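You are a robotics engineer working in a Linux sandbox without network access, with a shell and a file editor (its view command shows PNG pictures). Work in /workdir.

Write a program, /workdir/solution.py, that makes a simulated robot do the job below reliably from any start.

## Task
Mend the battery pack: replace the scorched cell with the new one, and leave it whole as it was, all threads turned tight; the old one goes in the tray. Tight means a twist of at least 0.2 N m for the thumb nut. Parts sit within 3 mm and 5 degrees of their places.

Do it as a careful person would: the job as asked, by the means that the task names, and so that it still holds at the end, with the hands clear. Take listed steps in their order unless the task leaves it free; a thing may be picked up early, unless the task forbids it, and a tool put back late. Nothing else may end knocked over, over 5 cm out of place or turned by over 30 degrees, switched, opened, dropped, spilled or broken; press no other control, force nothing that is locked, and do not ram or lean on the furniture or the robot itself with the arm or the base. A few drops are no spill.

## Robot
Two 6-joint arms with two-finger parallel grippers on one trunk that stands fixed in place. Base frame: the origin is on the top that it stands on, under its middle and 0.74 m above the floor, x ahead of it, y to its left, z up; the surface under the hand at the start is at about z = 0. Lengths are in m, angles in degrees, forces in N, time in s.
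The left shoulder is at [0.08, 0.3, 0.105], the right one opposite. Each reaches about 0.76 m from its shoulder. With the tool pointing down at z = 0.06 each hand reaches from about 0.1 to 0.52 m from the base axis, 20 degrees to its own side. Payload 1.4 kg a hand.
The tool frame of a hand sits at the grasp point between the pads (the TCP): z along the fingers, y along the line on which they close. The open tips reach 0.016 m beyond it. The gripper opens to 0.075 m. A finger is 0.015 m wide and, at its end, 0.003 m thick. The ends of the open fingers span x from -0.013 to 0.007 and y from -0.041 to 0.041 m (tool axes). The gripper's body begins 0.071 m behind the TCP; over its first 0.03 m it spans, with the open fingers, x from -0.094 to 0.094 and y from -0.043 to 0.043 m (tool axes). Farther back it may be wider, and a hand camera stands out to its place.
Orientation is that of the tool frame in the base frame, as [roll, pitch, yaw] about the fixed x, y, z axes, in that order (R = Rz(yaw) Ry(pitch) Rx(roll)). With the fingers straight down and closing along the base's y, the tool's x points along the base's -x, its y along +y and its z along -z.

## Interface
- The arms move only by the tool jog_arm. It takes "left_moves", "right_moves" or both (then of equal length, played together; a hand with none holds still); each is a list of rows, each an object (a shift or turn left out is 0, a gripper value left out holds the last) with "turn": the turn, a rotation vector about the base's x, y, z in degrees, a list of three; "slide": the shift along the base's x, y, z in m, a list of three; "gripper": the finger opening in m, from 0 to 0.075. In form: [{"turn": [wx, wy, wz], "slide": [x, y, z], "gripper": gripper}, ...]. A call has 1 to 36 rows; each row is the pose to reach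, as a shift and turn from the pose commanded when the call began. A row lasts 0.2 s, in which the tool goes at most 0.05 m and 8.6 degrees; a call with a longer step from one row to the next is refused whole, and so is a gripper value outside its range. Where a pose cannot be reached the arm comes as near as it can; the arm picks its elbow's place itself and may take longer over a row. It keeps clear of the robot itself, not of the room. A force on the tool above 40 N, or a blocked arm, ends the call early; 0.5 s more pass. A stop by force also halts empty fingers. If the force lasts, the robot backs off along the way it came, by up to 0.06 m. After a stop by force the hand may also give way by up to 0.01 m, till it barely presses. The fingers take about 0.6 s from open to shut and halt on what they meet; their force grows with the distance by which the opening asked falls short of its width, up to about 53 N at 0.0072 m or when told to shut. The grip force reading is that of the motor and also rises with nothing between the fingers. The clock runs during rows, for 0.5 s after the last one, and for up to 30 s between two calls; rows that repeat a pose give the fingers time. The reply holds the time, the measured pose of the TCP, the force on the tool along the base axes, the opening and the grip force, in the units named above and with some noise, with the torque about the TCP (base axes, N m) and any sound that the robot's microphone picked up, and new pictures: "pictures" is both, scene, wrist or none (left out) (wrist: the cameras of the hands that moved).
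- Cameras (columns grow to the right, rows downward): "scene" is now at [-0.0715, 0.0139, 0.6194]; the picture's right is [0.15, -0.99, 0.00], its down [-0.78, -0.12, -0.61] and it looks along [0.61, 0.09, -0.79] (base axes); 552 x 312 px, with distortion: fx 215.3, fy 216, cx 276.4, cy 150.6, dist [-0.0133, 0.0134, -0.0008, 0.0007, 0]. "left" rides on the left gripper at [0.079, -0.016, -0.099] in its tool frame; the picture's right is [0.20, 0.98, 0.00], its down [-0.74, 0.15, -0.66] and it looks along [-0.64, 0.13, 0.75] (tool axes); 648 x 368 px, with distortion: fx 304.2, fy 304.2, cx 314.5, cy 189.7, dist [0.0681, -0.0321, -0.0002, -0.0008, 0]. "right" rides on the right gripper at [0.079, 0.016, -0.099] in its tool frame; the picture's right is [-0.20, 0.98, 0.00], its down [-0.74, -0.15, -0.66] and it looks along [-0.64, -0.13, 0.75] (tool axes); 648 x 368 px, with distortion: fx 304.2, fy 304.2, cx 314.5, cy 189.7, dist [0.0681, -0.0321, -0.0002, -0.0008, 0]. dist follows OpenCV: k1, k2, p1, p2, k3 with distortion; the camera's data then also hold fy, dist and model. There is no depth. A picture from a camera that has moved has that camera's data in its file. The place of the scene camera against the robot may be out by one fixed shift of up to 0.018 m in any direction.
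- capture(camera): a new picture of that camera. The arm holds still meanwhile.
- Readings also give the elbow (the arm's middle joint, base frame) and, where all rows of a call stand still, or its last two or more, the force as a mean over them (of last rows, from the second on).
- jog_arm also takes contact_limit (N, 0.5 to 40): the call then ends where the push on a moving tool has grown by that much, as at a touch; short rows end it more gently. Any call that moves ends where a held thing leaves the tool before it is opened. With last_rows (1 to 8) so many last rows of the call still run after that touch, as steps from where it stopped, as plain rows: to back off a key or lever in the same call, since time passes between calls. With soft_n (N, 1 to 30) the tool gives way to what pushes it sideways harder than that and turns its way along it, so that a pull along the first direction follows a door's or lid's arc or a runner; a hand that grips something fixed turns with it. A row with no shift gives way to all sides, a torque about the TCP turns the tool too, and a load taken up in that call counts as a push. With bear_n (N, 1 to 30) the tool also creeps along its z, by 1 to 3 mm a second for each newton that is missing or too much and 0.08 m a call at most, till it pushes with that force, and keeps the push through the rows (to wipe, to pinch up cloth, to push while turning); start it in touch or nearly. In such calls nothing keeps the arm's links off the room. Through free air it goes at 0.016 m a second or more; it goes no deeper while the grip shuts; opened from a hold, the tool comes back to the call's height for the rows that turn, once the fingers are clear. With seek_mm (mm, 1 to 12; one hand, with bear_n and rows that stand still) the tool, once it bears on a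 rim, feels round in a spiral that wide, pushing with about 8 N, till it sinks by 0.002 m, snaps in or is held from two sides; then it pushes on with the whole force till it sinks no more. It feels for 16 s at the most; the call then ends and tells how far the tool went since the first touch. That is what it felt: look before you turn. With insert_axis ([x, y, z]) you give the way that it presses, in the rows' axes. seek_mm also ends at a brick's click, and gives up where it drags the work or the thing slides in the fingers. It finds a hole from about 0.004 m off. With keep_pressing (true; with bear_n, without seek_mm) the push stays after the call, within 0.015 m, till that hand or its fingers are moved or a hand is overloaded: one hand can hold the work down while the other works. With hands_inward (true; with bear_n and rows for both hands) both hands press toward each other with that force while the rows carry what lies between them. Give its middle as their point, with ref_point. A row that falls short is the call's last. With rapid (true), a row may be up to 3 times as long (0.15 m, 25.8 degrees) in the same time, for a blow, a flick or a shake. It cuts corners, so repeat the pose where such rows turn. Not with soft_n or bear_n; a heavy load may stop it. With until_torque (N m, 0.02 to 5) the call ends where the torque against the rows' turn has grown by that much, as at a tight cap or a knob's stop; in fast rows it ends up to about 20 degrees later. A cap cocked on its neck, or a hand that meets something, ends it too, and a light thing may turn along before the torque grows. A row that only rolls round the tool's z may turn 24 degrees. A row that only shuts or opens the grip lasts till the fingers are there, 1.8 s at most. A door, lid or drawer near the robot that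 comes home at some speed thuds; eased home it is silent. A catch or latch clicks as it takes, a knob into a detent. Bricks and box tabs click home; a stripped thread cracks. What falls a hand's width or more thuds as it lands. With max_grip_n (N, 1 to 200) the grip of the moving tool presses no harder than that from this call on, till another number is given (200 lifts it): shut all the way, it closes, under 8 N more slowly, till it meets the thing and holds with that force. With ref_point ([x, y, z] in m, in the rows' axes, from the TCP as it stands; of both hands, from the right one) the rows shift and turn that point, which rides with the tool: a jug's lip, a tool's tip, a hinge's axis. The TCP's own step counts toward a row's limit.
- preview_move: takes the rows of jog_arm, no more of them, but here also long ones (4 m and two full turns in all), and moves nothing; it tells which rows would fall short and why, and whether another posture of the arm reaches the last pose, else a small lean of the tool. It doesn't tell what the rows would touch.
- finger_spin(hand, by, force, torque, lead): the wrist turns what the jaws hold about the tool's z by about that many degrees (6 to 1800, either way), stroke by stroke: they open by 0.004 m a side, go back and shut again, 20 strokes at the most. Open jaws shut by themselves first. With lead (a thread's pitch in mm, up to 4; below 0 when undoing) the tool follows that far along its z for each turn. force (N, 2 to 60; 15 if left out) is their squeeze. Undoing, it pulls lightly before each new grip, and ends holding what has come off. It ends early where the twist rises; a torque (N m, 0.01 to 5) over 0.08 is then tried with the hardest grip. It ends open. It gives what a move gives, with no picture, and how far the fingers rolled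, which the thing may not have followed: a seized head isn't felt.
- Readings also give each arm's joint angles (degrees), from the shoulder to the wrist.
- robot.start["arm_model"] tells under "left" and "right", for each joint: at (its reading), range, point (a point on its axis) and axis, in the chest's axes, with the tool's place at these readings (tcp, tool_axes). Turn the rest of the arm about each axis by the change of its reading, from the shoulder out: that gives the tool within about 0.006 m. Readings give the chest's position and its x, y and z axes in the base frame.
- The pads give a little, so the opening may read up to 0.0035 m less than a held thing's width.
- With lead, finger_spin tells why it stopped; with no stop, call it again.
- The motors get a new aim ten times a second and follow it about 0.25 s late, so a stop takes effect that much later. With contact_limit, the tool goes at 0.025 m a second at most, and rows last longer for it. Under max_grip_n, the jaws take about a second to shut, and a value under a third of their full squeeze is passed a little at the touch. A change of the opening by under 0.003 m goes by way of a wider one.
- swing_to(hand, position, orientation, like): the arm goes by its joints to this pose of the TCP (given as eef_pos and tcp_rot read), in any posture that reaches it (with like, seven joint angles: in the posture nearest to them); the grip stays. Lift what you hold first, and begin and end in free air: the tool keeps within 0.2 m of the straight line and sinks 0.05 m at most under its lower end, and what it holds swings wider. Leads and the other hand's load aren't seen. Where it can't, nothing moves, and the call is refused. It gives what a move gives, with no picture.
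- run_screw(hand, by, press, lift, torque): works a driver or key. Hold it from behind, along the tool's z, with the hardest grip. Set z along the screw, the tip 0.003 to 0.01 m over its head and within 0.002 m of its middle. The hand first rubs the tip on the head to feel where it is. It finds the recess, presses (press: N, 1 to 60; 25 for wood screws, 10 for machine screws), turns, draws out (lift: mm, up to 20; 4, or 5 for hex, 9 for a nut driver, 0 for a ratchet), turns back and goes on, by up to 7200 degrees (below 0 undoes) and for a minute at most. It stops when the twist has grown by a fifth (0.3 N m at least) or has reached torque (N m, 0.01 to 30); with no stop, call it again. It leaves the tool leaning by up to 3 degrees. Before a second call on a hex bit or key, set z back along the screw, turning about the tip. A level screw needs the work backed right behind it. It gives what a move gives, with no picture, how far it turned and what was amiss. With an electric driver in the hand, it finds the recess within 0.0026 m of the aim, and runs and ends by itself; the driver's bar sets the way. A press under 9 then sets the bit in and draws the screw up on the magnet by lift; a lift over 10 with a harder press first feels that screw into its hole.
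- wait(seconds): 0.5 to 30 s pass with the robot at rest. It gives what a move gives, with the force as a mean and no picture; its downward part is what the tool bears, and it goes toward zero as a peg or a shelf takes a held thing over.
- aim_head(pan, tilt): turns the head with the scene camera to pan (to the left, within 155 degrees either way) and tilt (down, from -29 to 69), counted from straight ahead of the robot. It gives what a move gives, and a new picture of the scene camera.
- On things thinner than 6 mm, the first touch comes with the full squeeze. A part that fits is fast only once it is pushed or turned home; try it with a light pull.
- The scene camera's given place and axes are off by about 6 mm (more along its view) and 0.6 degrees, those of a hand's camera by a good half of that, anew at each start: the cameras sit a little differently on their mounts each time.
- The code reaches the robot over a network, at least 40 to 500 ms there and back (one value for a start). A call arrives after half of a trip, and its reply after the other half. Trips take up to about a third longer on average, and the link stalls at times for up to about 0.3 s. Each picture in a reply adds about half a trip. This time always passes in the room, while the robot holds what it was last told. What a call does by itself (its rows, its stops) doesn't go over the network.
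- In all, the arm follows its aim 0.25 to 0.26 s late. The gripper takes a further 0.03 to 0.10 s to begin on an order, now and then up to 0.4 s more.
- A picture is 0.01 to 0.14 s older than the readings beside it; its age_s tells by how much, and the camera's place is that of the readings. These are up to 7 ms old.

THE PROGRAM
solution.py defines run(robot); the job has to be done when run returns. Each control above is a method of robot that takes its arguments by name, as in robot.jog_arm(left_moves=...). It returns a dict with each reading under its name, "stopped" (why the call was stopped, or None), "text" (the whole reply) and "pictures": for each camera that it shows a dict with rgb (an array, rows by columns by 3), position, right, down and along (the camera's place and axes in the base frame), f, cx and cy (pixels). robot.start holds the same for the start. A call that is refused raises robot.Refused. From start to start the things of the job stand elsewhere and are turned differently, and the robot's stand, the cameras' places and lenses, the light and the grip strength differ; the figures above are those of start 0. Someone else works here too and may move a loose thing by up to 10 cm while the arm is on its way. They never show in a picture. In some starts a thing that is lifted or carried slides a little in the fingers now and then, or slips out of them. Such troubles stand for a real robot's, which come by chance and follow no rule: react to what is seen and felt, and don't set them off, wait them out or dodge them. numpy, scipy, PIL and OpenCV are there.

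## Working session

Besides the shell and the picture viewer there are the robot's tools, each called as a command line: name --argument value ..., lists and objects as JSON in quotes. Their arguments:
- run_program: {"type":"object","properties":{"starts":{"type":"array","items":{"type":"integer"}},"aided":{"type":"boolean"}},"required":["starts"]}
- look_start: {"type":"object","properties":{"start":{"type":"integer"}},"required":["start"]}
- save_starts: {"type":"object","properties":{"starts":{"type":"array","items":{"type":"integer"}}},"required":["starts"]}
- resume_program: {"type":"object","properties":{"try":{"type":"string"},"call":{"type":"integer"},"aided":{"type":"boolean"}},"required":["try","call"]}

Start 0 reads:
time_s: 0.0
left_eef_pos: [0.3971, 0.2955, 0.1251]
left_tcp_rot: [-179.6, -0.3, -179.9]
left_contact_force: [-1.1, 0.2, -0.1]
left_ft_torque: [0.03, -0.01, 0.0]
left_finger_gap: 0.0749
left_grasp_force: 0.0
left_joint angles: [0.5, 24.8, 0.0, 74.3, 81.2, 89.6, 0.5]
left_elbow: [0.1923, 0.299, 0.3456]
right_eef_pos: [0.3034, -0.2963, 0.127]
right_tcp_rot: [179.7, -0.8, 179.7]
right_contact_force: [0.2, -0.8, -0.6]
right_ft_torque: [0.03, 0.0, -0.03]
right_finger_gap: 0.075
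right_grasp_force: 0.1
right_joint angles: [0.5, 4.1, 0.0, 100.1, 76.7, 89.7, 0.8]
right_elbow: [0.0992, -0.299, 0.3664]
chest position: [-0.0, 0.0001, 0.105]
chest axes: [[1.0, 0.0, 0.0], [0.0, 1.0, 0.0], [0.0, 0.0, 1.0]]
head pan, tilt: [8.9, 52.2]
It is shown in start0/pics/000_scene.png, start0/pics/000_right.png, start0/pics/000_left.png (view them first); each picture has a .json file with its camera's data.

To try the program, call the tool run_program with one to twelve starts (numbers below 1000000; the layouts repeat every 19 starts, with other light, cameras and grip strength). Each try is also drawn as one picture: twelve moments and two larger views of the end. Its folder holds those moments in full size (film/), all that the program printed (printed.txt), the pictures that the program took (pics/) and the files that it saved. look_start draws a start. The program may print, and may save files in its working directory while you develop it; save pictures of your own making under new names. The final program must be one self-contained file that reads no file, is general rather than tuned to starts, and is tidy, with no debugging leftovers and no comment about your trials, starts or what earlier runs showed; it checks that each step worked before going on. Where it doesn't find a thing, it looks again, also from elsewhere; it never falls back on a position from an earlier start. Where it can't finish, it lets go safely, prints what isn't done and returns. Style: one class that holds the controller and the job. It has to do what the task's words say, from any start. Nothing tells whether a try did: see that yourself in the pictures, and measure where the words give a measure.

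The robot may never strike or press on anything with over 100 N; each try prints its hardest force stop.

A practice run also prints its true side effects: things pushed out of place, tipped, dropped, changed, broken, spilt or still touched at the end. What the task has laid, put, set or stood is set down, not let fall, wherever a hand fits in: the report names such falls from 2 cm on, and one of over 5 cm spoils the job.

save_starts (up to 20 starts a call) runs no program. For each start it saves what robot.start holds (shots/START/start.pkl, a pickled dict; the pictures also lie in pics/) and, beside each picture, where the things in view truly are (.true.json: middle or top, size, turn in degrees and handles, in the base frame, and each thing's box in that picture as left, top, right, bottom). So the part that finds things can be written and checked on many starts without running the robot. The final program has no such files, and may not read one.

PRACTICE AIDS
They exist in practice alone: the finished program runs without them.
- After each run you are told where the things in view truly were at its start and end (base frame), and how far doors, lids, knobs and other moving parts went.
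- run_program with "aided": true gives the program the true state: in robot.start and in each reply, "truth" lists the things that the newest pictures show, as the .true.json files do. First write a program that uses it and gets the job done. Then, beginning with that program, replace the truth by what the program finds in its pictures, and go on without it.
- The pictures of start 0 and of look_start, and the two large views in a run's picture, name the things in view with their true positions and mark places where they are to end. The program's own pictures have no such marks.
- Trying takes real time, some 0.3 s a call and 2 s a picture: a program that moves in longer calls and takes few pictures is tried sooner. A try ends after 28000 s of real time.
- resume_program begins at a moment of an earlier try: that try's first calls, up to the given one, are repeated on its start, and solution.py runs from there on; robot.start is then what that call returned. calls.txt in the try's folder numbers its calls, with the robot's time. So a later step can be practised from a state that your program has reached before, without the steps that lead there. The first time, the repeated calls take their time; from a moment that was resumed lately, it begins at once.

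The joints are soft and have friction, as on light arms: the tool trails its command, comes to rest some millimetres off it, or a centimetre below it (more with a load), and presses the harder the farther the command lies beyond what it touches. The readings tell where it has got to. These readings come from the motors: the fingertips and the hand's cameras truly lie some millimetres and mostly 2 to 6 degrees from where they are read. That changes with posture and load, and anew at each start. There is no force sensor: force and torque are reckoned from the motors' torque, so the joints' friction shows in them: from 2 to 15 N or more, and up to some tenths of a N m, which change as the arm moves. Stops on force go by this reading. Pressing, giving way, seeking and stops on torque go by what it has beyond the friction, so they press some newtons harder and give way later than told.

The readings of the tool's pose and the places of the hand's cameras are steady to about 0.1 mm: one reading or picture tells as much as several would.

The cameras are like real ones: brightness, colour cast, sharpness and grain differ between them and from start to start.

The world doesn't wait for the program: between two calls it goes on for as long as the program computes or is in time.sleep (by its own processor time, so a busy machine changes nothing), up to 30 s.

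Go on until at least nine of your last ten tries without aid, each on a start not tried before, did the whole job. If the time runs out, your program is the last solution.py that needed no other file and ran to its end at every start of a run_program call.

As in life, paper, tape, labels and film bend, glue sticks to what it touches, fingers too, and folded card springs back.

```bash
cd /workdir; ls -laR . | head -50; cat start0/pics/*.json; nproc; free -g; python3 -c "import cv2, scipy, numpy; print(cv2.__version__, scipy.__version__, numpy.__version__)"
```

```text
.:
total 16
drwxr-xr-x  4 agent agent 4096 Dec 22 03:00 .
drwxr-xr-x 22 root  root  4096 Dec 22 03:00 ..
drwxr-xr-x  2 agent agent 4096 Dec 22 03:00 pics
drwxr-xr-x  3 agent agent 4096 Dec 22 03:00 start0

./pics:
total 8
drwxr-xr-x 2 agent agent 4096 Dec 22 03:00 .
drwxr-xr-x 4 agent agent 4096 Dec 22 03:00 ..

./start0:
total 12
drwxr-xr-x 3 agent agent 4096 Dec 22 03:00 .
drwxr-xr-x 4 agent agent 4096 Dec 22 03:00 ..
drwxr-xr-x 2 agent agent 4096 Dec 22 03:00 pics

./start0/pics:
total 748
drwxr-xr-x 2 agent agent   4096 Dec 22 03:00 .
drwxr-xr-x 3 agent agent   4096 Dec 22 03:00 ..
-rw-r--r-- 1 agent agent    278 Jan  1  1970 000_left.json
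-rw-r--r-- 1 agent agent 258169 Jan  1  1970 000_left.png
-rw-r--r-- 1 agent agent    280 Jan  1  1970 000_right.json
-rw-r--r-- 1 agent agent 252373 Jan  1  1970 000_right.png
-rw-r--r-- 1 agent agent    277 Jan  1  1970 000_scene.json
-rw-r--r-- 1 agent agent 228182 Jan  1  1970 000_scene.png
{"position": [0.3192, 0.2798, 0.2249], "right": [-0.2038, 0.979, -0.0055], "down": [0.7423, 0.1581, 0.6511], "along": [0.6383, 0.1286, -0.7589], "f": 304.2, "cx": 314.5, "cy": 189.7, "fy": 304.2, "dist": [0.0681, -0.0321, -0.0002, -0.0008, 0], "model": "radial", "age_s": 0.042}{"position": [0.2258, -0.2802, 0.2274], "right": [0.2079, 0.9781, 0.0019], "down": [0.7474, -0.1601, 0.6449], "along": [0.6311, -0.1327, -0.7643], "f": 304.2, "cx": 314.5, "cy": 189.7, "fy": 304.2, "dist": [0.0681, -0.0321, -0.0002, -0.0008, 0], "model": "radial", "age_s": 0.027}{"position": [-0.0715, 0.0139, 0.6194], "right": [0.1547, -0.988, 0.0], "down": [-0.7807, -0.1222, -0.6128], "along": [0.6054, 0.0948, -0.7902], "f": 215.3, "cx": 276.4, "cy": 150.6, "fy": 216.0, "dist": [-0.0133, 0.0134, -0.0008, 0.0007, 0], "model": "radial", "age_s": 0.049}2
               total        used        free      shared  buff/cache   available
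Mem:               3           0           3           0           0           3
Swap:              0           0           0
4.12.0 1.16.1 2.3.5
```

View /workdir/start0/pics/000_scene.png

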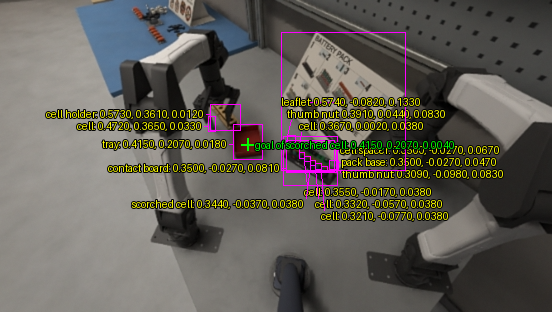

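View /workdir/start0/pics/000_right.png

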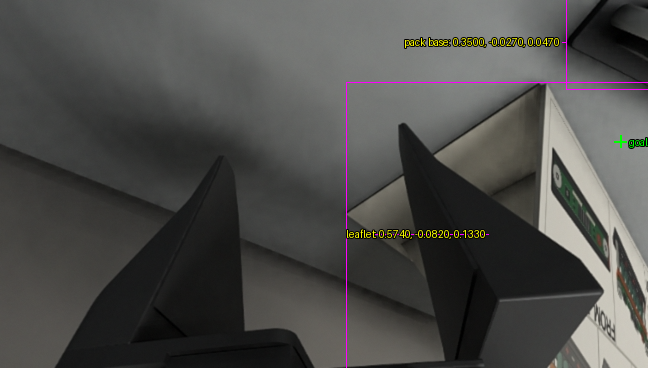

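View /workdir/start0/pics/000_left.png

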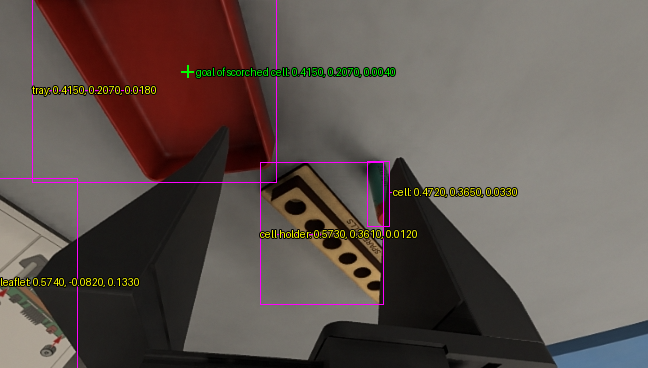

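save_starts --starts '[0,1,2,3,4,5,6,7,8,9,10,11,12,13,14,15,16,17,18]'

```text
shots/0: start.pkl, pics/000_scene.true.json, pics/000_right.true.json, pics/000_left.true.json
shots/1: start.pkl, pics/000_scene.true.json, pics/000_right.true.json, pics/000_left.true.json
shots/2: start.pkl, pics/000_scene.true.json, pics/000_right.true.json, pics/000_left.true.json
shots/3: start.pkl, pics/000_scene.true.json, pics/000_right.true.json, pics/000_left.true.json
shots/4: start.pkl, pics/000_scene.true.json, pics/000_right.true.json, pics/000_left.true.json
shots/5: start.pkl, pics/000_scene.true.json, pics/000_right.true.json, pics/000_left.true.json
shots/6: start.pkl, pics/000_scene.true.json, pics/000_right.true.json, pics/000_left.true.json
shots/7: start.pkl, pics/000_scene.true.json, pics/000_right.true.json, pics/000_left.true.json
shots/8: start.pkl, pics/000_scene.true.json, pics/000_right.true.json, pics/000_left.true.json
shots/9: start.pkl, pics/000_scene.true.json, pics/000_right.true.json, pics/000_left.true.json
shots/10: start.pkl, pics/000_scene.true.json, pics/000_right.true.json, pics/000_left.true.json
shots/11: start.pkl, pics/000_scene.true.json, pics/000_right.true.json, pics/000_left.true.json
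shots/12: start.pkl, pics/000_scene.true.json, pics/000_right.true.json, pics/000_left.true.json
shots/13: start.pkl, pics/000_scene.true.json, pics/000_right.true.json, pics/000_left.true.json
shots/14: start.pkl, pics/000_scene.true.json, pics/000_right.true.json, pics/000_left.true.json
shots/15: start.pkl, pics/000_scene.true.json, pics/000_right.true.json, pics/000_left.true.json
shots/16: start.pkl, pics/000_scene.true.json, pics/000_right.true.json, pics/000_left.true.json
shots/17: start.pkl, pics/000_scene.true.json, pics/000_right.true.json, pics/000_left.true.json
shots/18: start.pkl, pics/000_scene.true.json, pics/000_right.true.json, pics/000_left.true.json
```

look_start --start 1

```text
time_s: 0.0
left_eef_pos: [0.3978, 0.2953, 0.1134]
left_tcp_rot: [-179.6, -0.2, -179.9]
left_contact_force: [-0.8, 0.3, 0.4]
left_ft_torque: [0.01, 0.02, 0.04]
left_finger_gap: 0.0749
left_grasp_force: 0.1
left_joint angles: [0.5, 24.8, 0.0, 77.0, 78.5, 89.6, 0.6]
left_elbow: [0.1909, 0.2992, 0.3446]
right_eef_pos: [0.3064, -0.2952, 0.1279]
right_tcp_rot: [179.3, 28.8, 179.6]
right_contact_force: [-0.2, 1.0, 0.9]
right_ft_torque: [0.0, 0.03, 0.01]
right_finger_gap: 0.0753
right_grasp_force: 0.2
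right_joint angles: [0.8, -22.9, 0.0, 124.0, 50.1, 89.8, 1.0]
right_elbow: [-0.0216, -0.2997, 0.3491]
chest position: [0.0001, -0.0001, 0.105]
chest axes: [[1.0, 0.0, 0.0], [0.0, 1.0, 0.0], [0.0, 0.0, 1.0]]
head pan, tilt: [3.0, 56.4]
pictures: runs/002_start1/pics/000_scene.png, runs/002_start1/pics/000_right.png, runs/002_start1/pics/000_left.png
```

```bash
cd /workdir; ls shots/0 shots/0/pics; cat shots/0/pics/000_scene.true.json; echo; python3 -c "
import pickle
d=pickle.load(open('shots/0/start.pkl','rb'))
for k,v in d.items():
    if k=='pictures':
        for c,p in v.items(): print(c,{a:(b if a!='rgb' else b.shape) for a,b in p.items()})
    else: print(k,':',v)
"
```

```text
shots/0:
pics
start.pkl

shots/0/pics:
000_left.json
000_left.png
000_left.true.json
000_right.json
000_right.png
000_right.true.json
000_scene.json
000_scene.png
000_scene.true.json
{"time_s": 0.0, "things": [{"name": "pack base", "centre": [0.35, -0.027, 0.047], "size": [0.196, 0.052, 0.094], "yaw": -120.0, "tilt": 0, "foot_top_z": [0.0, 0.094], "box": [283, 136, 337, 185]}, {"name": "cell", "centre": [0.367, 0.002, 0.038], "size": [0.018, 0.018, 0.065], "yaw": -120.0, "tilt": 180, "foot_top_z": [0.006, 0.071], "box": [299, 152, 304, 158]}, {"name": "cell", "centre": [0.355, -0.017, 0.038], "size": [0.018, 0.018, 0.065], "yaw": -120.0, "tilt": 0, "foot_top_z": [0.006, 0.071], "box": [304, 156, 310, 161]}, {"name": "cell", "centre": [0.472, 0.365, 0.033], "size": [0.018, 0.018, 0.065], "yaw": -21.0, "tilt": 0, "foot_top_z": [0.0, 0.065], "box": [208, 116, 215, 131]}, {"name": "cell", "centre": [0.332, -0.057, 0.038], "size": [0.018, 0.018, 0.065], "yaw": -120.0, "tilt": 0, "foot_top_z": [0.006, 0.071], "box": [315, 163, 321, 169]}, {"name": "cell", "centre": [0.321, -0.077, 0.038], "size":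 [0.018, 0.018, 0.065], "yaw": -120.0, "tilt": 180, "foot_top_z": [0.006, 0.071], "box": [321, 166, 327, 172]}, {"name": "cell spacer", "centre": [0.35, -0.027, 0.067], "size": [0.182, 0.027, 0.012], "yaw": -120.0, "tilt": 0, "foot_top_z": [0.061, 0.073], "box": [286, 142, 336, 172]}, {"name": "contact board", "centre": [0.35, -0.027, 0.081], "size": [0.182, 0.027, 0.015], "yaw": -120.0, "tilt": 0, "foot_top_z": [0.073, 0.088], "box": [286, 140, 334, 171]}, {"name": "thumb nut", "centre": [0.391, 0.044, 0.083], "size": [0.025, 0.025, 0.015], "yaw": -120.0, "tilt": 0, "foot_top_z": [0.076, 0.091], "box": [287, 135, 295, 142]}, {"name": "thumb nut", "centre": [0.309, -0.098, 0.083], "size": [0.025, 0.025, 0.015], "yaw": -120.0, "tilt": 0, "foot_top_z": [0.076, 0.091], "box": [329, 160, 338, 169]}, {"name": "scorched cell", "centre": [0.344, -0.037, 0.038], "size": [0.018, 0.018, 0.065], "yaw": -120.0, "tilt": 180, "foot_top_z": [0.006, 0.071], "box": [310, 160, 315, 165]}, {"name": "pack scrap", "top": [0.415, 0.207, 0.004], "size": [0.124, 0.094], "yaw": 18.0}, {"name": "tray", "centre": [0.415, 0.207, 0.018], "size": [0.13, 0.1, 0.035], "yaw": 18.0, "tilt": 0, "foot_top_z": [0.0, 0.035], "box": [233, 124, 262, 159]}, {"name": "cell holder", "centre": [0.573, 0.361, 0.012], "size": [0.224, 0.056, 0.024], "yaw": -135.0, "tilt": 0, "foot_top_z": [0.0, 0.024], "box": [210, 104, 240, 130]}, {"name": "leaflet", "centre": [0.574, -0.082, 0.133], "size": [0.42, 0.193, 0.265], "yaw": -143.0, "tilt": 0, "foot_top_z": [0.0, 0.265], "box": [281, 32, 405, 170]}]}
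stopped : None
text : time_s: 0.0
left_eef_pos: [0.3971, 0.2955, 0.1251]
left_tcp_rot: [-179.6, -0.3, -179.9]
left_contact_force: [-1.1, 0.2, -0.1]
left_ft_torque: [0.03, -0.01, 0.0]
left_finger_gap: 0.0749
left_grasp_force: 0.0
left_joint angles: [0.5, 24.8, 0.0, 74.3, 81.2, 89.6, 0.5]
left_elbow: [0.1923, 0.299, 0.3456]
right_eef_pos: [0.3034, -0.2963, 0.127]
right_tcp_rot: [179.7, -0.8, 179.7]
right_contact_force: [0.2, -0.8, -0.6]
right_ft_torque: [0.03, 0.0, -0.03]
right_finger_gap: 0.075
right_grasp_force: 0.1
right_joint angles: [0.5, 4.1, 0.0, 100.1, 76.7, 89.7, 0.8]
right_elbow: [0.0992, -0.299, 0.3664]
chest position: [-0.0, 0.0001, 0.105]
chest axes: [[1.0, 0.0, 0.0], [0.0, 1.0, 0.0], [0.0, 0.0, 1.0]]
head pan, tilt: [8.9, 52.2]
time_s : 0.0
left_eef_pos : [0.3971, 0.2955, 0.1251]
left_tcp_rot : [-179.6, -0.3, -179.9]
left_contact_force : [-1.1, 0.2, -0.1]
left_ft_torque : [0.03, -0.01, 0.0]
left_finger_gap : 0.0749
left_grasp_force : 0.0
left_joint angles : [0.5, 24.8, 0.0, 74.3, 81.2, 89.6, 0.5]
left_elbow : [0.1923, 0.299, 0.3456]
right_eef_pos : [0.3034, -0.2963, 0.127]
right_tcp_rot : [179.7, -0.8, 179.7]
right_contact_force : [0.2, -0.8, -0.6]
right_ft_torque : [0.03, 0.0, -0.03]
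right_finger_gap : 0.075
right_grasp_force : 0.1
right_joint angles : [0.5, 4.1, 0.0, 100.1, 76.7, 89.7, 0.8]
right_elbow : [0.0992, -0.299, 0.3664]
chest position : [-0.0, 0.0001, 0.105]
chest axes : [[1.0, 0.0, 0.0], [0.0, 1.0, 0.0], [0.0, 0.0, 1.0]]
head pan, tilt : [8.9, 52.2]
scene {'position': array([-0.0715,  0.0139,  0.6194]), 'right': array([ 0.1547, -0.988 ,  0.    ]), 'down': array([-0.7807, -0.1222, -0.6128]), 'along': array([ 0.6054,  0.0948, -0.7902]), 'f': 215.3, 'cx': 276.4, 'cy': 150.6, 'fy': 216.0, 'dist': array([-0.0133,  0.0134, -0.0008,  0.0007,  0.    ]), 'model': 'radial', 'age_s': 0.049, 'rgb': (312, 552, 3)}
right {'position': array([ 0.2258, -0.2802,  0.2274]), 'right': array([0.2079, 0.9781, 0.0019]), 'down': array([ 0.7474, -0.1601,  0.6449]), 'along': array([ 0.6311, -0.1327, -0.7643]), 'f': 304.2, 'cx': 314.5, 'cy': 189.7, 'fy': 304.2, 'dist': array([ 0.0681, -0.0321, -0.0002, -0.0008,  0.    ]), 'model': 'radial', 'age_s': 0.027, 'rgb': (368, 648, 3)}
left {'position': array([0.3192, 0.2798, 0.2249]), 'right': array([-0.2038,  0.979 , -0.0055]), 'down': array([0.7423, 0.1581, 0.6511]), 'along': array([ 0.6383,  0.1286, -0.7589]), 'f': 304.2, 'cx': 314.5, 'cy': 189.7, 'fy': 304.2, 'dist': array([ 0.0681, -0.0321, -0.0002, -0.0008,  0.    ]), 'model': 'radial', 'age_s': 0.042, 'rgb': (368, 648, 3)}
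arm_model : {'left': {'at': [0.48, 24.84, 0.0, 74.25, 81.22, 89.6, 0.54], 'range': [[-148.0, 173.0], [-88.0, 118.0], [0.0, 0.0], [2.0, 175.0], [-88.0, 88.0], [2.0, 178.0], [-118.0, 118.0]], 'point': [[0.06, 0.3, -0.0409], [0.08, 0.2998, 0.0], [0.08, 0.2998, 0.0], [0.1909, 0.2989, 0.2396], [0.4423, 0.2968, 0.2601], [0.4814, 0.2965, 0.1859], [0.4417, 0.2966, 0.1508]], 'axis': [[0.0, 0.0, -1.0], [0.0083, 1.0, 0.0], [0.0, 0.0, 0.0], [0.0083, 1.0, 0.0], [0.0083, 1.0, 0.0], [1.0, -0.0083, -0.0054], [0.0054, 0.007, 1.0]], 'slides': [False, False, False, False, False, False, False], 'tcp': [0.397, 0.2956, 0.0201], 'tool_axes': [[-1.0, -0.0012, 0.0055], [-0.0012, 1.0, -0.0069], [-0.0054, -0.007, -1.0]]}, 'right': {'at': [0.54, 4.08, 0.0, 100.08, 76.66, 89.71, 0.81], 'range': [[-148.0, 173.0], [-88.0, 118.0], [0.0, 0.0], [2.0, 175.0], [-88.0, 88.0], [2.0, 178.0], [-118.0, 118.0]], 'point': [[0.06, -0.3, -0.0409], [0.08, -0.2998, 0.0], [0.08, -0.2998, 0.0], [0.0988, -0.2996, 0.2634], [0.351, -0.2972, 0.2616], [0.3894, -0.2969, 0.1871], [0.3494, -0.2971, 0.1524]], 'axis': [[0.0, 0.0, 1.0], [-0.0094, 1.0, 0.0], [0.0, 0.0, 0.0], [-0.0094, 1.0, 0.0], [-0.0094, 1.0, 0.0], [-0.9999, -0.0094, 0.0142], [-0.0142, 0.0049, -0.9999]], 'slides': [False, False, False, False, False, False, False], 'tcp': [0.3036, -0.2963, 0.022], 'tool_axes': [[-0.9999, 0.0047, 0.0143], [0.0048, 1.0, 0.0048], [-0.0142, 0.0049, -0.9999]]}}
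```

View /workdir/runs/002_start1/pics/000_scene.png

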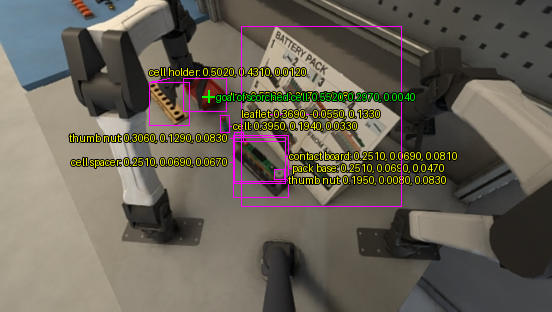

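```bash
cd /workdir; mkdir -p tmp; cat > tmp/tab.py <<'E'
import pickle, json, numpy as np, cv2
ims=[]
for s in range(19):
    d=pickle.load(open(f'shots/{s}/start.pkl','rb'))
    T={}
    allt=[]
    for c in ['scene','left','right']:
        for t in json.load(open(f'shots/{s}/pics/000_{c}.true.json'))['things']:
            key=(t['name'],tuple(t.get('centre',t.get('top'))))
            if key not in T: T[key]=t
    print('--',s,'L',d['left_eef_pos'],d['left_tcp_rot'],'R',d['right_eef_pos'],d['right_tcp_rot'],d['head pan, tilt'],d['pictures']['scene']['position'],d['pictures']['scene']['rgb'].shape,d['pictures']['scene']['f'],d['pictures']['left']['rgb'].shape,d['pictures']['left']['f'])
    for k,t in sorted(T.items()):
        print('   ',t['name'],t.get('centre',t.get('top')),t['size'],t['yaw'],t.get('tilt'))
    ims.append(cv2.resize(d['pictures']['scene']['rgb'],(552,312)))
ims.append(np.zeros_like(ims[0]))
for k in range(2):
    sub=ims[k*10:k*10+10]+[np.zeros_like(ims[0])]*2
    m=np.vstack([np.hstack(sub[i*3:i*3+3]) for i in range(4)])
    cv2.imwrite(f'tmp/scenes{k}.png',m[:,:,::-1])
E
python3 tmp/tab.py
```

```text
-- 0 L [0.3971, 0.2955, 0.1251] [-179.6, -0.3, -179.9] R [0.3034, -0.2963, 0.127] [179.7, -0.8, 179.7] [8.9, 52.2] [-0.0715  0.0139  0.6194] (312, 552, 3) 215.3 (368, 648, 3) 304.2
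    cell [0.321, -0.077, 0.038] [0.018, 0.018, 0.065] -120.0 180
    cell [0.332, -0.057, 0.038] [0.018, 0.018, 0.065] -120.0 0
    cell [0.355, -0.017, 0.038] [0.018, 0.018, 0.065] -120.0 0
    cell [0.367, 0.002, 0.038] [0.018, 0.018, 0.065] -120.0 180
    cell [0.472, 0.365, 0.033] [0.018, 0.018, 0.065] -21.0 0
    cell holder [0.573, 0.361, 0.012] [0.224, 0.056, 0.024] -135.0 0
    cell spacer [0.35, -0.027, 0.067] [0.182, 0.027, 0.012] -120.0 0
    contact board [0.35, -0.027, 0.081] [0.182, 0.027, 0.015] -120.0 0
    leaflet [0.574, -0.082, 0.133] [0.42, 0.193, 0.265] -143.0 0
    pack base [0.35, -0.027, 0.047] [0.196, 0.052, 0.094] -120.0 0
    pack scrap [0.415, 0.207, 0.004] [0.124, 0.094] 18.0 None
    scorched cell [0.344, -0.037, 0.038] [0.018, 0.018, 0.065] -120.0 180
    thumb nut [0.309, -0.098, 0.083] [0.025, 0.025, 0.015] -120.0 0
    thumb nut [0.391, 0.044, 0.083] [0.025, 0.025, 0.015] -120.0 0
    tray [0.415, 0.207, 0.018] [0.13, 0.1, 0.035] 18.0 0
-- 1 L [0.3978, 0.2953, 0.1134] [-179.6, -0.2, -179.9] R [0.3064, -0.2952, 0.1279] [179.3, 28.8, 179.6] [3.0, 56.4] [-0.0763  0.0044  0.613 ] (312, 552, 3) 233.3 (368, 648, 3) 304.2
    cell [0.395, 0.194, 0.033] [0.018, 0.018, 0.065] -62.0 0
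    cell holder [0.502, 0.431, 0.012] [0.224, 0.056, 0.024] -135.0 0
    cell spacer [0.251, 0.069, 0.067] [0.182, 0.027, 0.012] -133.0 0
    contact board [0.251, 0.069, 0.081] [0.182, 0.027, 0.015] -133.0 0
    leaflet [0.369, -0.055, 0.133] [0.42, 0.193, 0.265] -140.0 0
    pack base [0.251, 0.069, 0.047] [0.196, 0.052, 0.094] -133.0 0
    pack scrap [0.552, 0.297, 0.004] [0.124, 0.094] -135.0 None
    thumb nut [0.195, 0.008, 0.083] [0.025, 0.025, 0.015] -133.0 0
    thumb nut [0.306, 0.129, 0.083] [0.025, 0.025, 0.015] -133.0 0
    tray [0.552, 0.297, 0.018] [0.13, 0.1, 0.035] -135.0 0
-- 2 L [0.2981, 0.2428, 0.1245] [-179.5, -0.2, 179.9] R [0.3985, -0.2962, 0.1242] [179.6, -0.6, -179.3] [-10.4, 54.1] [-0.0744 -0.0157  0.6164] (312, 552, 3) 232.0 (368, 648, 3) 304.2
    cell [0.13, -0.108, 0.033] [0.018, 0.018, 0.065] 125.0 0
    cell [0.36, -0.27, 0.038] [0.018, 0.018, 0.065] -142.0 180
    cell [0.379, -0.256, 0.038] [0.018, 0.018, 0.065] -142.0 0
    cell [0.415, -0.227, 0.038] [0.018, 0.018, 0.065] -142.0 0
    cell [0.433, -0.213, 0.038] [0.018, 0.018, 0.065] -142.0 180
    cell [0.451, -0.199, 0.038] [0.018, 0.018, 0.065] -142.0 0
    cell holder [0.17, -0.028, 0.012] [0.224, 0.056, 0.024] -45.0 0
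    cell spacer [0.406, -0.234, 0.067] [0.182, 0.027, 0.012] -142.0 0
    contact board [0.406, -0.234, 0.081] [0.182, 0.027, 0.015] -142.0 0
    leaflet [0.683, -0.121, 0.133] [0.42, 0.193, 0.265] -58.0 0
    pack base [0.406, -0.234, 0.047] [0.196, 0.052, 0.094] -142.0 0
    pack scrap [0.304, 0.021, 0.004] [0.124, 0.094] -45.0 None
    scorched cell [0.397, -0.242, 0.038] [0.018, 0.018, 0.065] -142.0 180
    thumb nut [0.341, -0.285, 0.083] [0.025, 0.025, 0.015] -142.0 0
    thumb nut [0.47, -0.184, 0.083] [0.025, 0.025, 0.015] -142.0 0
    tray [0.304, 0.021, 0.018] [0.13, 0.1, 0.035] -45.0 0
-- 3 L [0.2975, 0.2434, 0.1279] [-179.7, -0.4, -180.0] R [0.3921, -0.2955, 0.1262] [179.5, -1.8, -179.9] [-3.8, 57.5] [-0.0779 -0.0055  0.6115] (312, 552, 3) 206.5 (368, 648, 3) 304.2
    cell [0.329, -0.14, 0.033] [0.018, 0.018, 0.065] 104.0 0
    cell holder [0.17, -0.028, 0.012] [0.224, 0.056, 0.024] -45.0 0
    cell spacer [0.347, -0.276, 0.067] [0.182, 0.027, 0.012] -48.0 0
    contact board [0.347, -0.276, 0.081] [0.182, 0.027, 0.015] -48.0 0
    leaflet [0.706, -0.157, 0.133] [0.42, 0.193, 0.265] -63.0 0
    pack base [0.347, -0.276, 0.047] [0.196, 0.052, 0.094] -48.0 0
    pack scrap [0.304, 0.021, 0.004] [0.124, 0.094] -45.0 None
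    thumb nut [0.292, -0.215, 0.083] [0.025, 0.025, 0.015] -48.0 0
    thumb nut [0.402, -0.336, 0.083] [0.025, 0.025, 0.015] -48.0 0
    tray [0.304, 0.021, 0.018] [0.13, 0.1, 0.035] -45.0 0
-- 4 L [0.2979, 0.2433, 0.1207] [-179.6, -0.2, 180.0] R [0.3978, -0.2955, 0.1234] [179.6, -0.8, 179.9] [-21.3, 47.4] [-0.0711 -0.0347  0.6271] (312, 552, 3) 211.8 (368, 648, 3) 304.2
    cell [0.245, -0.194, 0.033] [0.018, 0.018, 0.065] 30.0 0
    cell [0.373, -0.224, 0.038] [0.018, 0.018, 0.065] -23.0 0
    cell [0.394, -0.233, 0.038] [0.018, 0.018, 0.065] -23.0 180
    cell [0.415, -0.242, 0.038] [0.018, 0.018, 0.065] -23.0 0
    cell [0.458, -0.259, 0.038] [0.018, 0.018, 0.065] -23.0 0
    cell [0.479, -0.268, 0.038] [0.018, 0.018, 0.065] -23.0 180
    cell holder [0.099, 0.042, 0.012] [0.224, 0.056, 0.024] -45.0 0
    cell spacer [0.426, -0.246, 0.067] [0.182, 0.027, 0.012] -23.0 0
    contact board [0.426, -0.246, 0.081] [0.182, 0.027, 0.015] -23.0 0
    leaflet [0.576, 0.035, 0.133] [0.42, 0.193, 0.265] -46.0 0
    pack base [0.426, -0.246, 0.047] [0.196, 0.052, 0.094] -23.0 0
    pack scrap [0.331, -0.008, 0.004] [0.124, 0.094] 125.0 None
    scorched cell [0.437, -0.251, 0.038] [0.018, 0.018, 0.065] -23.0 180
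    thumb nut [0.35, -0.214, 0.083] [0.025, 0.025, 0.015] -23.0 0
    thumb nut [0.501, -0.278, 0.083] [0.025, 0.025, 0.015] -23.0 0
    tray [0.331, -0.008, 0.018] [0.13, 0.1, 0.035] 125.0 0
-- 5 L [0.3974, 0.2958, 0.1252] [-179.6, -0.2, -179.9] R [0.2982, -0.2431, 0.1279] [179.7, -0.3, 179.8] [-3.8, 54.7] [-0.0741 -0.0058  0.6155] (312, 552, 3) 234.6 (368, 648, 3) 304.2
    cell [0.269, -0.1, 0.033] [0.018, 0.018, 0.065] -139.0 0
    cell holder [0.431, 0.219, 0.012] [0.224, 0.056, 0.024] -135.0 0
    cell spacer [0.277, 0.023, 0.067] [0.182, 0.027, 0.012] -131.0 0
    contact board [0.277, 0.023, 0.081] [0.182, 0.027, 0.015] -131.0 0
    leaflet [0.398, -0.302, 0.133] [0.42, 0.193, 0.265] -130.0 0
    pack base [0.277, 0.023, 0.047] [0.196, 0.052, 0.094] -131.0 0
    pack scrap [0.481, 0.085, 0.004] [0.124, 0.094] -135.0 None
    thumb nut [0.224, -0.039, 0.083] [0.025, 0.025, 0.015] -131.0 0
    thumb nut [0.331, 0.085, 0.083] [0.025, 0.025, 0.015] -131.0 0
    tray [0.481, 0.085, 0.018] [0.13, 0.1, 0.035] -135.0 0
-- 6 L [0.2973, 0.2446, 0.1324] [-179.9, -0.4, -180.0] R [0.3971, -0.2957, 0.1242] [179.6, -0.9, 179.9] [-12.2, 53.6] [-0.0744 -0.0185  0.6171] (312, 552, 3) 230.0 (368, 648, 3) 304.2
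    cell [0.231, -0.295, 0.033] [0.018, 0.018, 0.065] -59.0 0
    cell [0.378, -0.121, 0.038] [0.018, 0.018, 0.065] -39.0 0
    cell [0.396, -0.136, 0.038] [0.018, 0.018, 0.065] -39.0 180
    cell [0.414, -0.15, 0.038] [0.018, 0.018, 0.065] -39.0 0
    cell [0.45, -0.179, 0.038] [0.018, 0.018, 0.065] -39.0 0
    cell [0.468, -0.193, 0.038] [0.018, 0.018, 0.065] -39.0 180
    cell holder [0.17, -0.028, 0.012] [0.224, 0.056, 0.024] -45.0 0
    cell spacer [0.423, -0.157, 0.067] [0.182, 0.027, 0.012] -39.0 0
    contact board [0.423, -0.157, 0.081] [0.182, 0.027, 0.015] -39.0 0
    leaflet [0.664, -0.077, 0.133] [0.42, 0.193, 0.265] -40.0 0
    pack base [0.423, -0.157, 0.047] [0.196, 0.052, 0.094] -39.0 0
    pack scrap [0.304, 0.021, 0.004] [0.124, 0.094] -45.0 None
    scorched cell [0.432, -0.164, 0.038] [0.018, 0.018, 0.065] -39.0 180
    thumb nut [0.359, -0.106, 0.083] [0.025, 0.025, 0.015] -39.0 0
    thumb nut [0.487, -0.209, 0.083] [0.025, 0.025, 0.015] -39.0 0
    tray [0.304, 0.021, 0.018] [0.13, 0.1, 0.035] -45.0 0
-- 7 L [0.3873, 0.2214, 0.1253] [-179.7, -0.4, 179.9] R [0.3939, -0.2957, 0.1258] [179.7, -1.5, 179.8] [6.9, 50.8] [-0.0693  0.011   0.6216] (312, 552, 3) 198.3 (368, 648, 3) 304.2
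    cell [0.187, -0.181, 0.033] [0.018, 0.018, 0.065] 102.0 0
    cell [0.424, -0.174, 0.038] [0.018, 0.018, 0.065] -79.0 0
    cell [0.428, -0.196, 0.038] [0.018, 0.018, 0.065] -79.0 180
    cell [0.432, -0.219, 0.038] [0.018, 0.018, 0.065] -79.0 0
    cell [0.441, -0.264, 0.038] [0.018, 0.018, 0.065] -79.0 0
    cell [0.445, -0.287, 0.038] [0.018, 0.018, 0.065] -79.0 180
    cell holder [0.205, 0.007, 0.012] [0.224, 0.056, 0.024] -45.0 0
    cell spacer [0.434, -0.23, 0.067] [0.182, 0.027, 0.012] -79.0 0
    contact board [0.434, -0.23, 0.081] [0.182, 0.027, 0.015] -79.0 0
    leaflet [0.691, -0.015, 0.133] [0.42, 0.193, 0.265] -45.0 0
    pack base [0.434, -0.23, 0.047] [0.196, 0.052, 0.094] -79.0 0
    pack scrap [0.339, 0.057, 0.004] [0.124, 0.094] -45.0 None
    scorched cell [0.437, -0.242, 0.038] [0.018, 0.018, 0.065] -79.0 180
    thumb nut [0.419, -0.15, 0.083] [0.025, 0.025, 0.015] -79.0 0
    thumb nut [0.45, -0.311, 0.083] [0.025, 0.025, 0.015] -79.0 0
    tray [0.339, 0.057, 0.018] [0.13, 0.1, 0.035] -45.0 0
-- 8 L [0.3973, 0.2956, 0.1306] [-179.7, -0.3, -179.9] R [0.3071, -0.296, 0.1801] [179.5, 29.1, 179.9] [-1.2, 58.9] [-0.0797 -0.0017  0.6095] (312, 552, 3) 234.9 (368, 648, 3) 304.2
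    cell [0.577, 0.237, 0.033] [0.018, 0.018, 0.065] 99.0 0
    cell holder [0.502, 0.29, 0.012] [0.224, 0.056, 0.024] -135.0 0
    contact board [0.184, -0.015, 0.081] [0.182, 0.027, 0.015] -178.0 0
    leaflet [0.51, -0.118, 0.133] [0.42, 0.193, 0.265] -125.0 0
    pack base [0.184, -0.015, 0.047] [0.196, 0.052, 0.094] -178.0 0
    pack scrap [0.395, 0.078, 0.004] [0.124, 0.094] -121.0 None
    thumb nut [0.102, -0.018, 0.083] [0.025, 0.025, 0.015] -178.0 0
    thumb nut [0.266, -0.011, 0.083] [0.025, 0.025, 0.015] -178.0 0
    tray [0.395, 0.078, 0.018] [0.13, 0.1, 0.035] -121.0 0
-- 9 L [0.2965, 0.2435, 0.1216] [-179.6, -0.6, 179.9] R [0.3962, -0.2951, 0.1244] [179.5, -1.1, -180.0] [-21.6, 49.5] [-0.0735 -0.0342  0.6237] (312, 552, 3) 263.2 (368, 648, 3) 304.2
    cell [0.123, -0.15, 0.033] [0.018, 0.018, 0.065] -90.0 0
    cell holder [0.134, 0.007, 0.012] [0.224, 0.056, 0.024] -45.0 0
    cell spacer [0.378, -0.263, 0.067] [0.182, 0.027, 0.012] -3.0 0
    contact board [0.378, -0.263, 0.081] [0.182, 0.027, 0.015] -3.0 0
    leaflet [0.641, -0.023, 0.133] [0.42, 0.193, 0.265] -48.0 0
    pack base [0.378, -0.263, 0.047] [0.196, 0.052, 0.094] -3.0 0
    pack scrap [0.313, -0.016, 0.004] [0.124, 0.094] 155.0 None
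    thumb nut [0.296, -0.259, 0.083] [0.025, 0.025, 0.015] -3.0 0
    thumb nut [0.46, -0.266, 0.083] [0.025, 0.025, 0.015] -3.0 0
    tray [0.313, -0.016, 0.018] [0.13, 0.1, 0.035] 155.0 0
-- 10 L [0.3869, 0.221, 0.1264] [-179.6, -0.6, 179.9] R [0.3977, -0.2953, 0.125] [179.6, -0.5, 180.0] [-30.2, 44.7] [-0.075  -0.0496  0.6317] (312, 552, 3) 212.0 (368, 648, 3) 304.2
    cell [0.424, -0.147, 0.033] [0.018, 0.018, 0.065] 142.0 0
    cell holder [0.17, 0.042, 0.012] [0.224, 0.056, 0.024] -45.0 0
    cell spacer [0.3, -0.205, 0.067] [0.182, 0.027, 0.012] -38.0 0
    contact board [0.3, -0.205, 0.081] [0.182, 0.027, 0.015] -38.0 0
    leaflet [0.669, -0.017, 0.133] [0.42, 0.193, 0.265] -48.0 0
    pack base [0.3, -0.205, 0.047] [0.196, 0.052, 0.094] -38.0 0
    pack scrap [0.396, -0.014, 0.004] [0.124, 0.094] -59.0 None
    thumb nut [0.236, -0.154, 0.083] [0.025, 0.025, 0.015] -38.0 0
    thumb nut [0.364, -0.256, 0.083] [0.025, 0.025, 0.015] -38.0 0
    tray [0.396, -0.014, 0.018] [0.13, 0.1, 0.035] -59.0 0
-- 11 L [0.2982, 0.2433, 0.1214] [-179.6, -0.1, 180.0] R [0.3962, -0.2954, 0.124] [179.6, -1.1, 179.8] [-11.2, 49.0] [-0.0683 -0.0181  0.6244] (312, 552, 3) 225.5 (368, 648, 3) 304.2
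    cell [0.345, -0.171, 0.033] [0.018, 0.018, 0.065] -47.0 0
    cell [0.393, -0.234, 0.038] [0.018, 0.018, 0.065] -14.0 0
    cell [0.415, -0.24, 0.038] [0.018, 0.018, 0.065] -14.0 180
    cell [0.438, -0.246, 0.038] [0.018, 0.018, 0.065] -14.0 0
    cell [0.482, -0.257, 0.038] [0.018, 0.018, 0.065] -14.0 0
    cell [0.505, -0.263, 0.038] [0.018, 0.018, 0.065] -14.0 180
    cell holder [0.134, 0.007, 0.012] [0.224, 0.056, 0.024] -45.0 0
    cell spacer [0.449, -0.249, 0.067] [0.182, 0.027, 0.012] -14.0 0
    contact board [0.449, -0.249, 0.081] [0.182, 0.027, 0.015] -14.0 0
    leaflet [0.604, -0.022, 0.133] [0.42, 0.193, 0.265] -48.0 0
    pack base [0.449, -0.249, 0.047] [0.196, 0.052, 0.094] -14.0 0
    pack scrap [0.332, -0.023, 0.004] [0.124, 0.094] 122.0 None
    scorched cell [0.46, -0.251, 0.038] [0.018, 0.018, 0.065] -14.0 180
    thumb nut [0.369, -0.228, 0.083] [0.025, 0.025, 0.015] -14.0 0
    thumb nut [0.528, -0.269, 0.083] [0.025, 0.025, 0.015] -14.0 0
    tray [0.332, -0.023, 0.018] [0.13, 0.1, 0.035] 122.0 0
-- 12 L [0.396, 0.2952, 0.1238] [-179.4, -0.5, -180.0] R [0.2968, -0.2436, 0.127] [179.8, -0.8, 179.6] [-13.7, 52.1] [-0.0728 -0.0212  0.6196] (312, 552, 3) 252.8 (368, 648, 3) 304.2
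    cell [0.26, 0.02, 0.038] [0.018, 0.018, 0.065] -90.0 0
    cell [0.261, -0.095, 0.038] [0.018, 0.018, 0.065] -90.0 180
    cell [0.261, -0.072, 0.038] [0.018, 0.018, 0.065] -90.0 0
    cell [0.261, -0.026, 0.038] [0.018, 0.018, 0.065] -90.0 0
    cell [0.261, -0.003, 0.038] [0.018, 0.018, 0.065] -90.0 180
    cell [0.365, 0.064, 0.033] [0.018, 0.018, 0.065] 83.0 0
    cell holder [0.502, 0.29, 0.012] [0.224, 0.056, 0.024] -135.0 0
    cell spacer [0.261, -0.038, 0.067] [0.182, 0.027, 0.012] -90.0 0
    contact board [0.261, -0.038, 0.081] [0.182, 0.027, 0.015] -90.0 0
    leaflet [0.558, -0.124, 0.133] [0.42, 0.193, 0.265] -136.0 0
    pack base [0.261, -0.038, 0.047] [0.196, 0.052, 0.094] -90.0 0
    pack scrap [0.552, 0.156, 0.004] [0.124, 0.094] -135.0 None
    scorched cell [0.261, -0.049, 0.038] [0.018, 0.018, 0.065] -90.0 180
    thumb nut [0.26, 0.044, 0.083] [0.025, 0.025, 0.015] -90.0 0
    thumb nut [0.261, -0.12, 0.083] [0.025, 0.025, 0.015] -90.0 0
    tray [0.552, 0.156, 0.018] [0.13, 0.1, 0.035] -135.0 0
-- 13 L [0.3871, 0.2211, 0.1278] [-179.7, -0.5, 179.9] R [0.3958, -0.2955, 0.1246] [179.6, -1.1, 180.0] [1.0, 47.3] [-0.0645  0.0017  0.6272] (312, 552, 3) 253.4 (368, 648, 3) 304.2
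    cell [0.332, -0.163, 0.033] [0.018, 0.018, 0.065] -51.0 0
    cell [0.425, -0.194, 0.038] [0.018, 0.018, 0.065] -58.0 0
    cell [0.437, -0.213, 0.038] [0.018, 0.018, 0.065] -58.0 180
    cell [0.449, -0.233, 0.038] [0.018, 0.018, 0.065] -58.0 0
    cell [0.474, -0.272, 0.038] [0.018, 0.018, 0.065] -58.0 0
    cell [0.486, -0.292, 0.038] [0.018, 0.018, 0.065] -58.0 180
    cell holder [0.205, 0.007, 0.012] [0.224, 0.056, 0.024] -45.0 0
    cell spacer [0.455, -0.243, 0.067] [0.182, 0.027, 0.012] -58.0 0
    contact board [0.455, -0.243, 0.081] [0.182, 0.027, 0.015] -58.0 0
    leaflet [0.641, -0.12, 0.133] [0.42, 0.193, 0.265] -48.0 0
    pack base [0.455, -0.243, 0.047] [0.196, 0.052, 0.094] -58.0 0
    pack scrap [0.339, 0.057, 0.004] [0.124, 0.094] -45.0 None
    scorched cell [0.461, -0.253, 0.038] [0.018, 0.018, 0.065] -58.0 180
    thumb nut [0.412, -0.173, 0.083] [0.025, 0.025, 0.015] -58.0 0
    thumb nut [0.498, -0.313, 0.083] [0.025, 0.025, 0.015] -58.0 0
    tray [0.339, 0.057, 0.018] [0.13, 0.1, 0.035] -45.0 0
-- 14 L [0.3868, 0.2214, 0.133] [-179.6, -0.6, 179.9] R [0.3962, -0.2959, 0.1249] [179.6, -1.1, 179.9] [-29.4, 58.7] [-0.0899 -0.0396  0.6097] (312, 552, 3) 259.9 (368, 648, 3) 304.2
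    cell [0.245, -0.172, 0.033] [0.018, 0.018, 0.065] -71.0 0
    cell [0.386, -0.176, 0.038] [0.018, 0.018, 0.065] -21.0 0
    cell [0.407, -0.185, 0.038] [0.018, 0.018, 0.065] -21.0 180
    cell [0.429, -0.193, 0.038] [0.018, 0.018, 0.065] -21.0 0
    cell [0.472, -0.209, 0.038] [0.018, 0.018, 0.065] -21.0 0
    cell holder [0.205, 0.007, 0.012] [0.224, 0.056, 0.024] -45.0 0
    cell spacer [0.439, -0.197, 0.067] [0.182, 0.027, 0.012] -21.0 0
    contact board [0.439, -0.197, 0.081] [0.182, 0.027, 0.015] -21.0 0
    leaflet [0.729, -0.099, 0.133] [0.42, 0.193, 0.265] -38.0 0
    pack base [0.439, -0.197, 0.047] [0.196, 0.052, 0.094] -21.0 0
    pack scrap [0.343, 0.001, 0.004] [0.124, 0.094] 133.0 None
    scorched cell [0.45, -0.201, 0.038] [0.018, 0.018, 0.065] -21.0 180
    thumb nut [0.363, -0.168, 0.083] [0.025, 0.025, 0.015] -21.0 0
    thumb nut [0.516, -0.226, 0.083] [0.025, 0.025, 0.015] -21.0 0
    tray [0.343, 0.001, 0.018] [0.13, 0.1, 0.035] 133.0 0
-- 15 L [0.2986, 0.2429, 0.1218] [-179.5, 0.0, 179.9] R [0.3981, -0.2952, 0.124] [179.6, -0.7, 179.8] [-20.2, 57.9] [-0.0834 -0.0282  0.6108] (312, 552, 3) 249.4 (368, 648, 3) 304.2
    cell [0.317, -0.057, 0.033] [0.018, 0.018, 0.065] 15.0 0
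    cell holder [0.134, 0.007, 0.012] [0.224, 0.056, 0.024] -45.0 0
    cell spacer [0.303, -0.221, 0.067] [0.182, 0.027, 0.012] -42.0 0
    contact board [0.303, -0.221, 0.081] [0.182, 0.027, 0.015] -42.0 0
    leaflet [0.652, -0.07, 0.133] [0.42, 0.193, 0.265] -44.0 0
    pack base [0.303, -0.221, 0.047] [0.196, 0.052, 0.094] -42.0 0
    pack scrap [0.407, -0.159, 0.004] [0.124, 0.094] 127.0 None
    thumb nut [0.243, -0.166, 0.083] [0.025, 0.025, 0.015] -42.0 0
    thumb nut [0.364, -0.276, 0.083] [0.025, 0.025, 0.015] -42.0 0
    tray [0.407, -0.159, 0.018] [0.13, 0.1, 0.035] 127.0 0
-- 16 L [0.3867, 0.2209, 0.1273] [-179.7, -0.4, 180.0] R [0.3978, -0.2957, 0.124] [179.6, -0.8, 179.6] [-19.3, 60.5] [-0.0866 -0.0256  0.6072] (312, 552, 3) 250.7 (368, 648, 3) 304.2
    cell [0.289, -0.291, 0.038] [0.018, 0.018, 0.065] -94.0 180
    cell [0.291, -0.268, 0.038] [0.018, 0.018, 0.065] -94.0 0
    cell [0.294, -0.222, 0.038] [0.018, 0.018, 0.065] -94.0 0
    cell [0.295, -0.199, 0.038] [0.018, 0.018, 0.065] -94.0 180
    cell [0.297, -0.176, 0.038] [0.018, 0.018, 0.065] -94.0 0
    cell [0.427, -0.178, 0.033] [0.018, 0.018, 0.065] 152.0 0
    cell holder [0.205, 0.007, 0.012] [0.224, 0.056, 0.024] -45.0 0
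    cell spacer [0.293, -0.233, 0.067] [0.182, 0.027, 0.012] -94.0 0
    contact board [0.293, -0.233, 0.081] [0.182, 0.027, 0.015] -94.0 0
    leaflet [0.703, -0.17, 0.133] [0.42, 0.193, 0.265] -53.0 0
    pack base [0.293, -0.233, 0.047] [0.196, 0.052, 0.094] -94.0 0
    pack scrap [0.339, 0.057, 0.004] [0.124, 0.094] -45.0 None
    scorched cell [0.292, -0.245, 0.038] [0.018, 0.018, 0.065] -94.0 180
    thumb nut [0.288, -0.315, 0.083] [0.025, 0.025, 0.015] -94.0 0
    thumb nut [0.299, -0.151, 0.083] [0.025, 0.025, 0.015] -94.0 0
    tray [0.339, 0.057, 0.018] [0.13, 0.1, 0.035] -45.0 0
-- 17 L [0.3964, 0.2956, 0.1304] [-179.6, -0.4, -179.8] R [0.3972, -0.2952, 0.1244] [179.6, -0.8, 179.9] [-16.0, 54.6] [-0.077  -0.0237  0.6157] (312, 552, 3) 256.2 (368, 648, 3) 304.2
    cell [0.258, -0.152, 0.033] [0.018, 0.018, 0.065] -74.0 0
    cell [0.34, -0.214, 0.038] [0.018, 0.018, 0.065] -141.0 180
    cell [0.358, -0.2, 0.038] [0.018, 0.018, 0.065] -141.0 0
    cell [0.394, -0.171, 0.038] [0.018, 0.018, 0.065] -141.0 0
    cell [0.412, -0.157, 0.038] [0.018, 0.018, 0.065] -141.0 180
    cell [0.43, -0.142, 0.038] [0.018, 0.018, 0.065] -141.0 0
    cell holder [0.3, 0.21, 0.012] [0.224, 0.056, 0.024] -90.0 0
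    cell spacer [0.385, -0.178, 0.067] [0.182, 0.027, 0.012] -141.0 0
    contact board [0.385, -0.178, 0.081] [0.182, 0.027, 0.015] -141.0 0
    leaflet [0.602, -0.157, 0.133] [0.42, 0.193, 0.265] -88.0 0
    pack base [0.385, -0.178, 0.047] [0.196, 0.052, 0.094] -141.0 0
    pack scrap [0.43, 0.15, 0.004] [0.124, 0.094] -90.0 None
    scorched cell [0.376, -0.186, 0.038] [0.018, 0.018, 0.065] -141.0 180
    thumb nut [0.321, -0.23, 0.083] [0.025, 0.025, 0.015] -141.0 0
    thumb nut [0.449, -0.127, 0.083] [0.025, 0.025, 0.015] -141.0 0
    tray [0.43, 0.15, 0.018] [0.13, 0.1, 0.035] -90.0 0
-- 18 L [0.3955, 0.2954, 0.1256] [-179.5, -0.6, 180.0] R [0.298, -0.2432, 0.1285] [179.7, -0.1, -179.8] [-10.3, 54.2] [-0.0745 -0.0155  0.6163] (312, 552, 3) 264.1 (368, 648, 3) 304.2
    cell [0.314, -0.112, 0.038] [0.018, 0.018, 0.065] -109.0 180
    cell [0.321, -0.09, 0.038] [0.018, 0.018, 0.065] -109.0 0
    cell [0.336, -0.046, 0.038] [0.018, 0.018, 0.065] -109.0 0
    cell [0.343, -0.024, 0.038] [0.018, 0.018, 0.065] -109.0 180
    cell [0.35, -0.003, 0.038] [0.018, 0.018, 0.065] -109.0 0
    cell [0.411, 0.136, 0.033] [0.018, 0.018, 0.065] -134.0 0
    cell holder [0.502, 0.29, 0.012] [0.224, 0.056, 0.024] -135.0 0
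    cell spacer [0.332, -0.057, 0.067] [0.182, 0.027, 0.012] -109.0 0
    contact board [0.332, -0.057, 0.081] [0.182, 0.027, 0.015] -109.0 0
    leaflet [0.466, -0.215, 0.133] [0.42, 0.193, 0.265] -127.0 0
    pack base [0.332, -0.057, 0.047] [0.196, 0.052, 0.094] -109.0 0
    pack scrap [0.552, 0.156, 0.004] [0.124, 0.094] -135.0 None
    scorched cell [0.328, -0.068, 0.038] [0.018, 0.018, 0.065] -109.0 180
    thumb nut [0.306, -0.135, 0.083] [0.025, 0.025, 0.015] -109.0 0
    thumb nut [0.358, 0.021, 0.083] [0.025, 0.025, 0.015] -109.0 0
    tray [0.552, 0.156, 0.018] [0.13, 0.1, 0.035] -135.0 0
```

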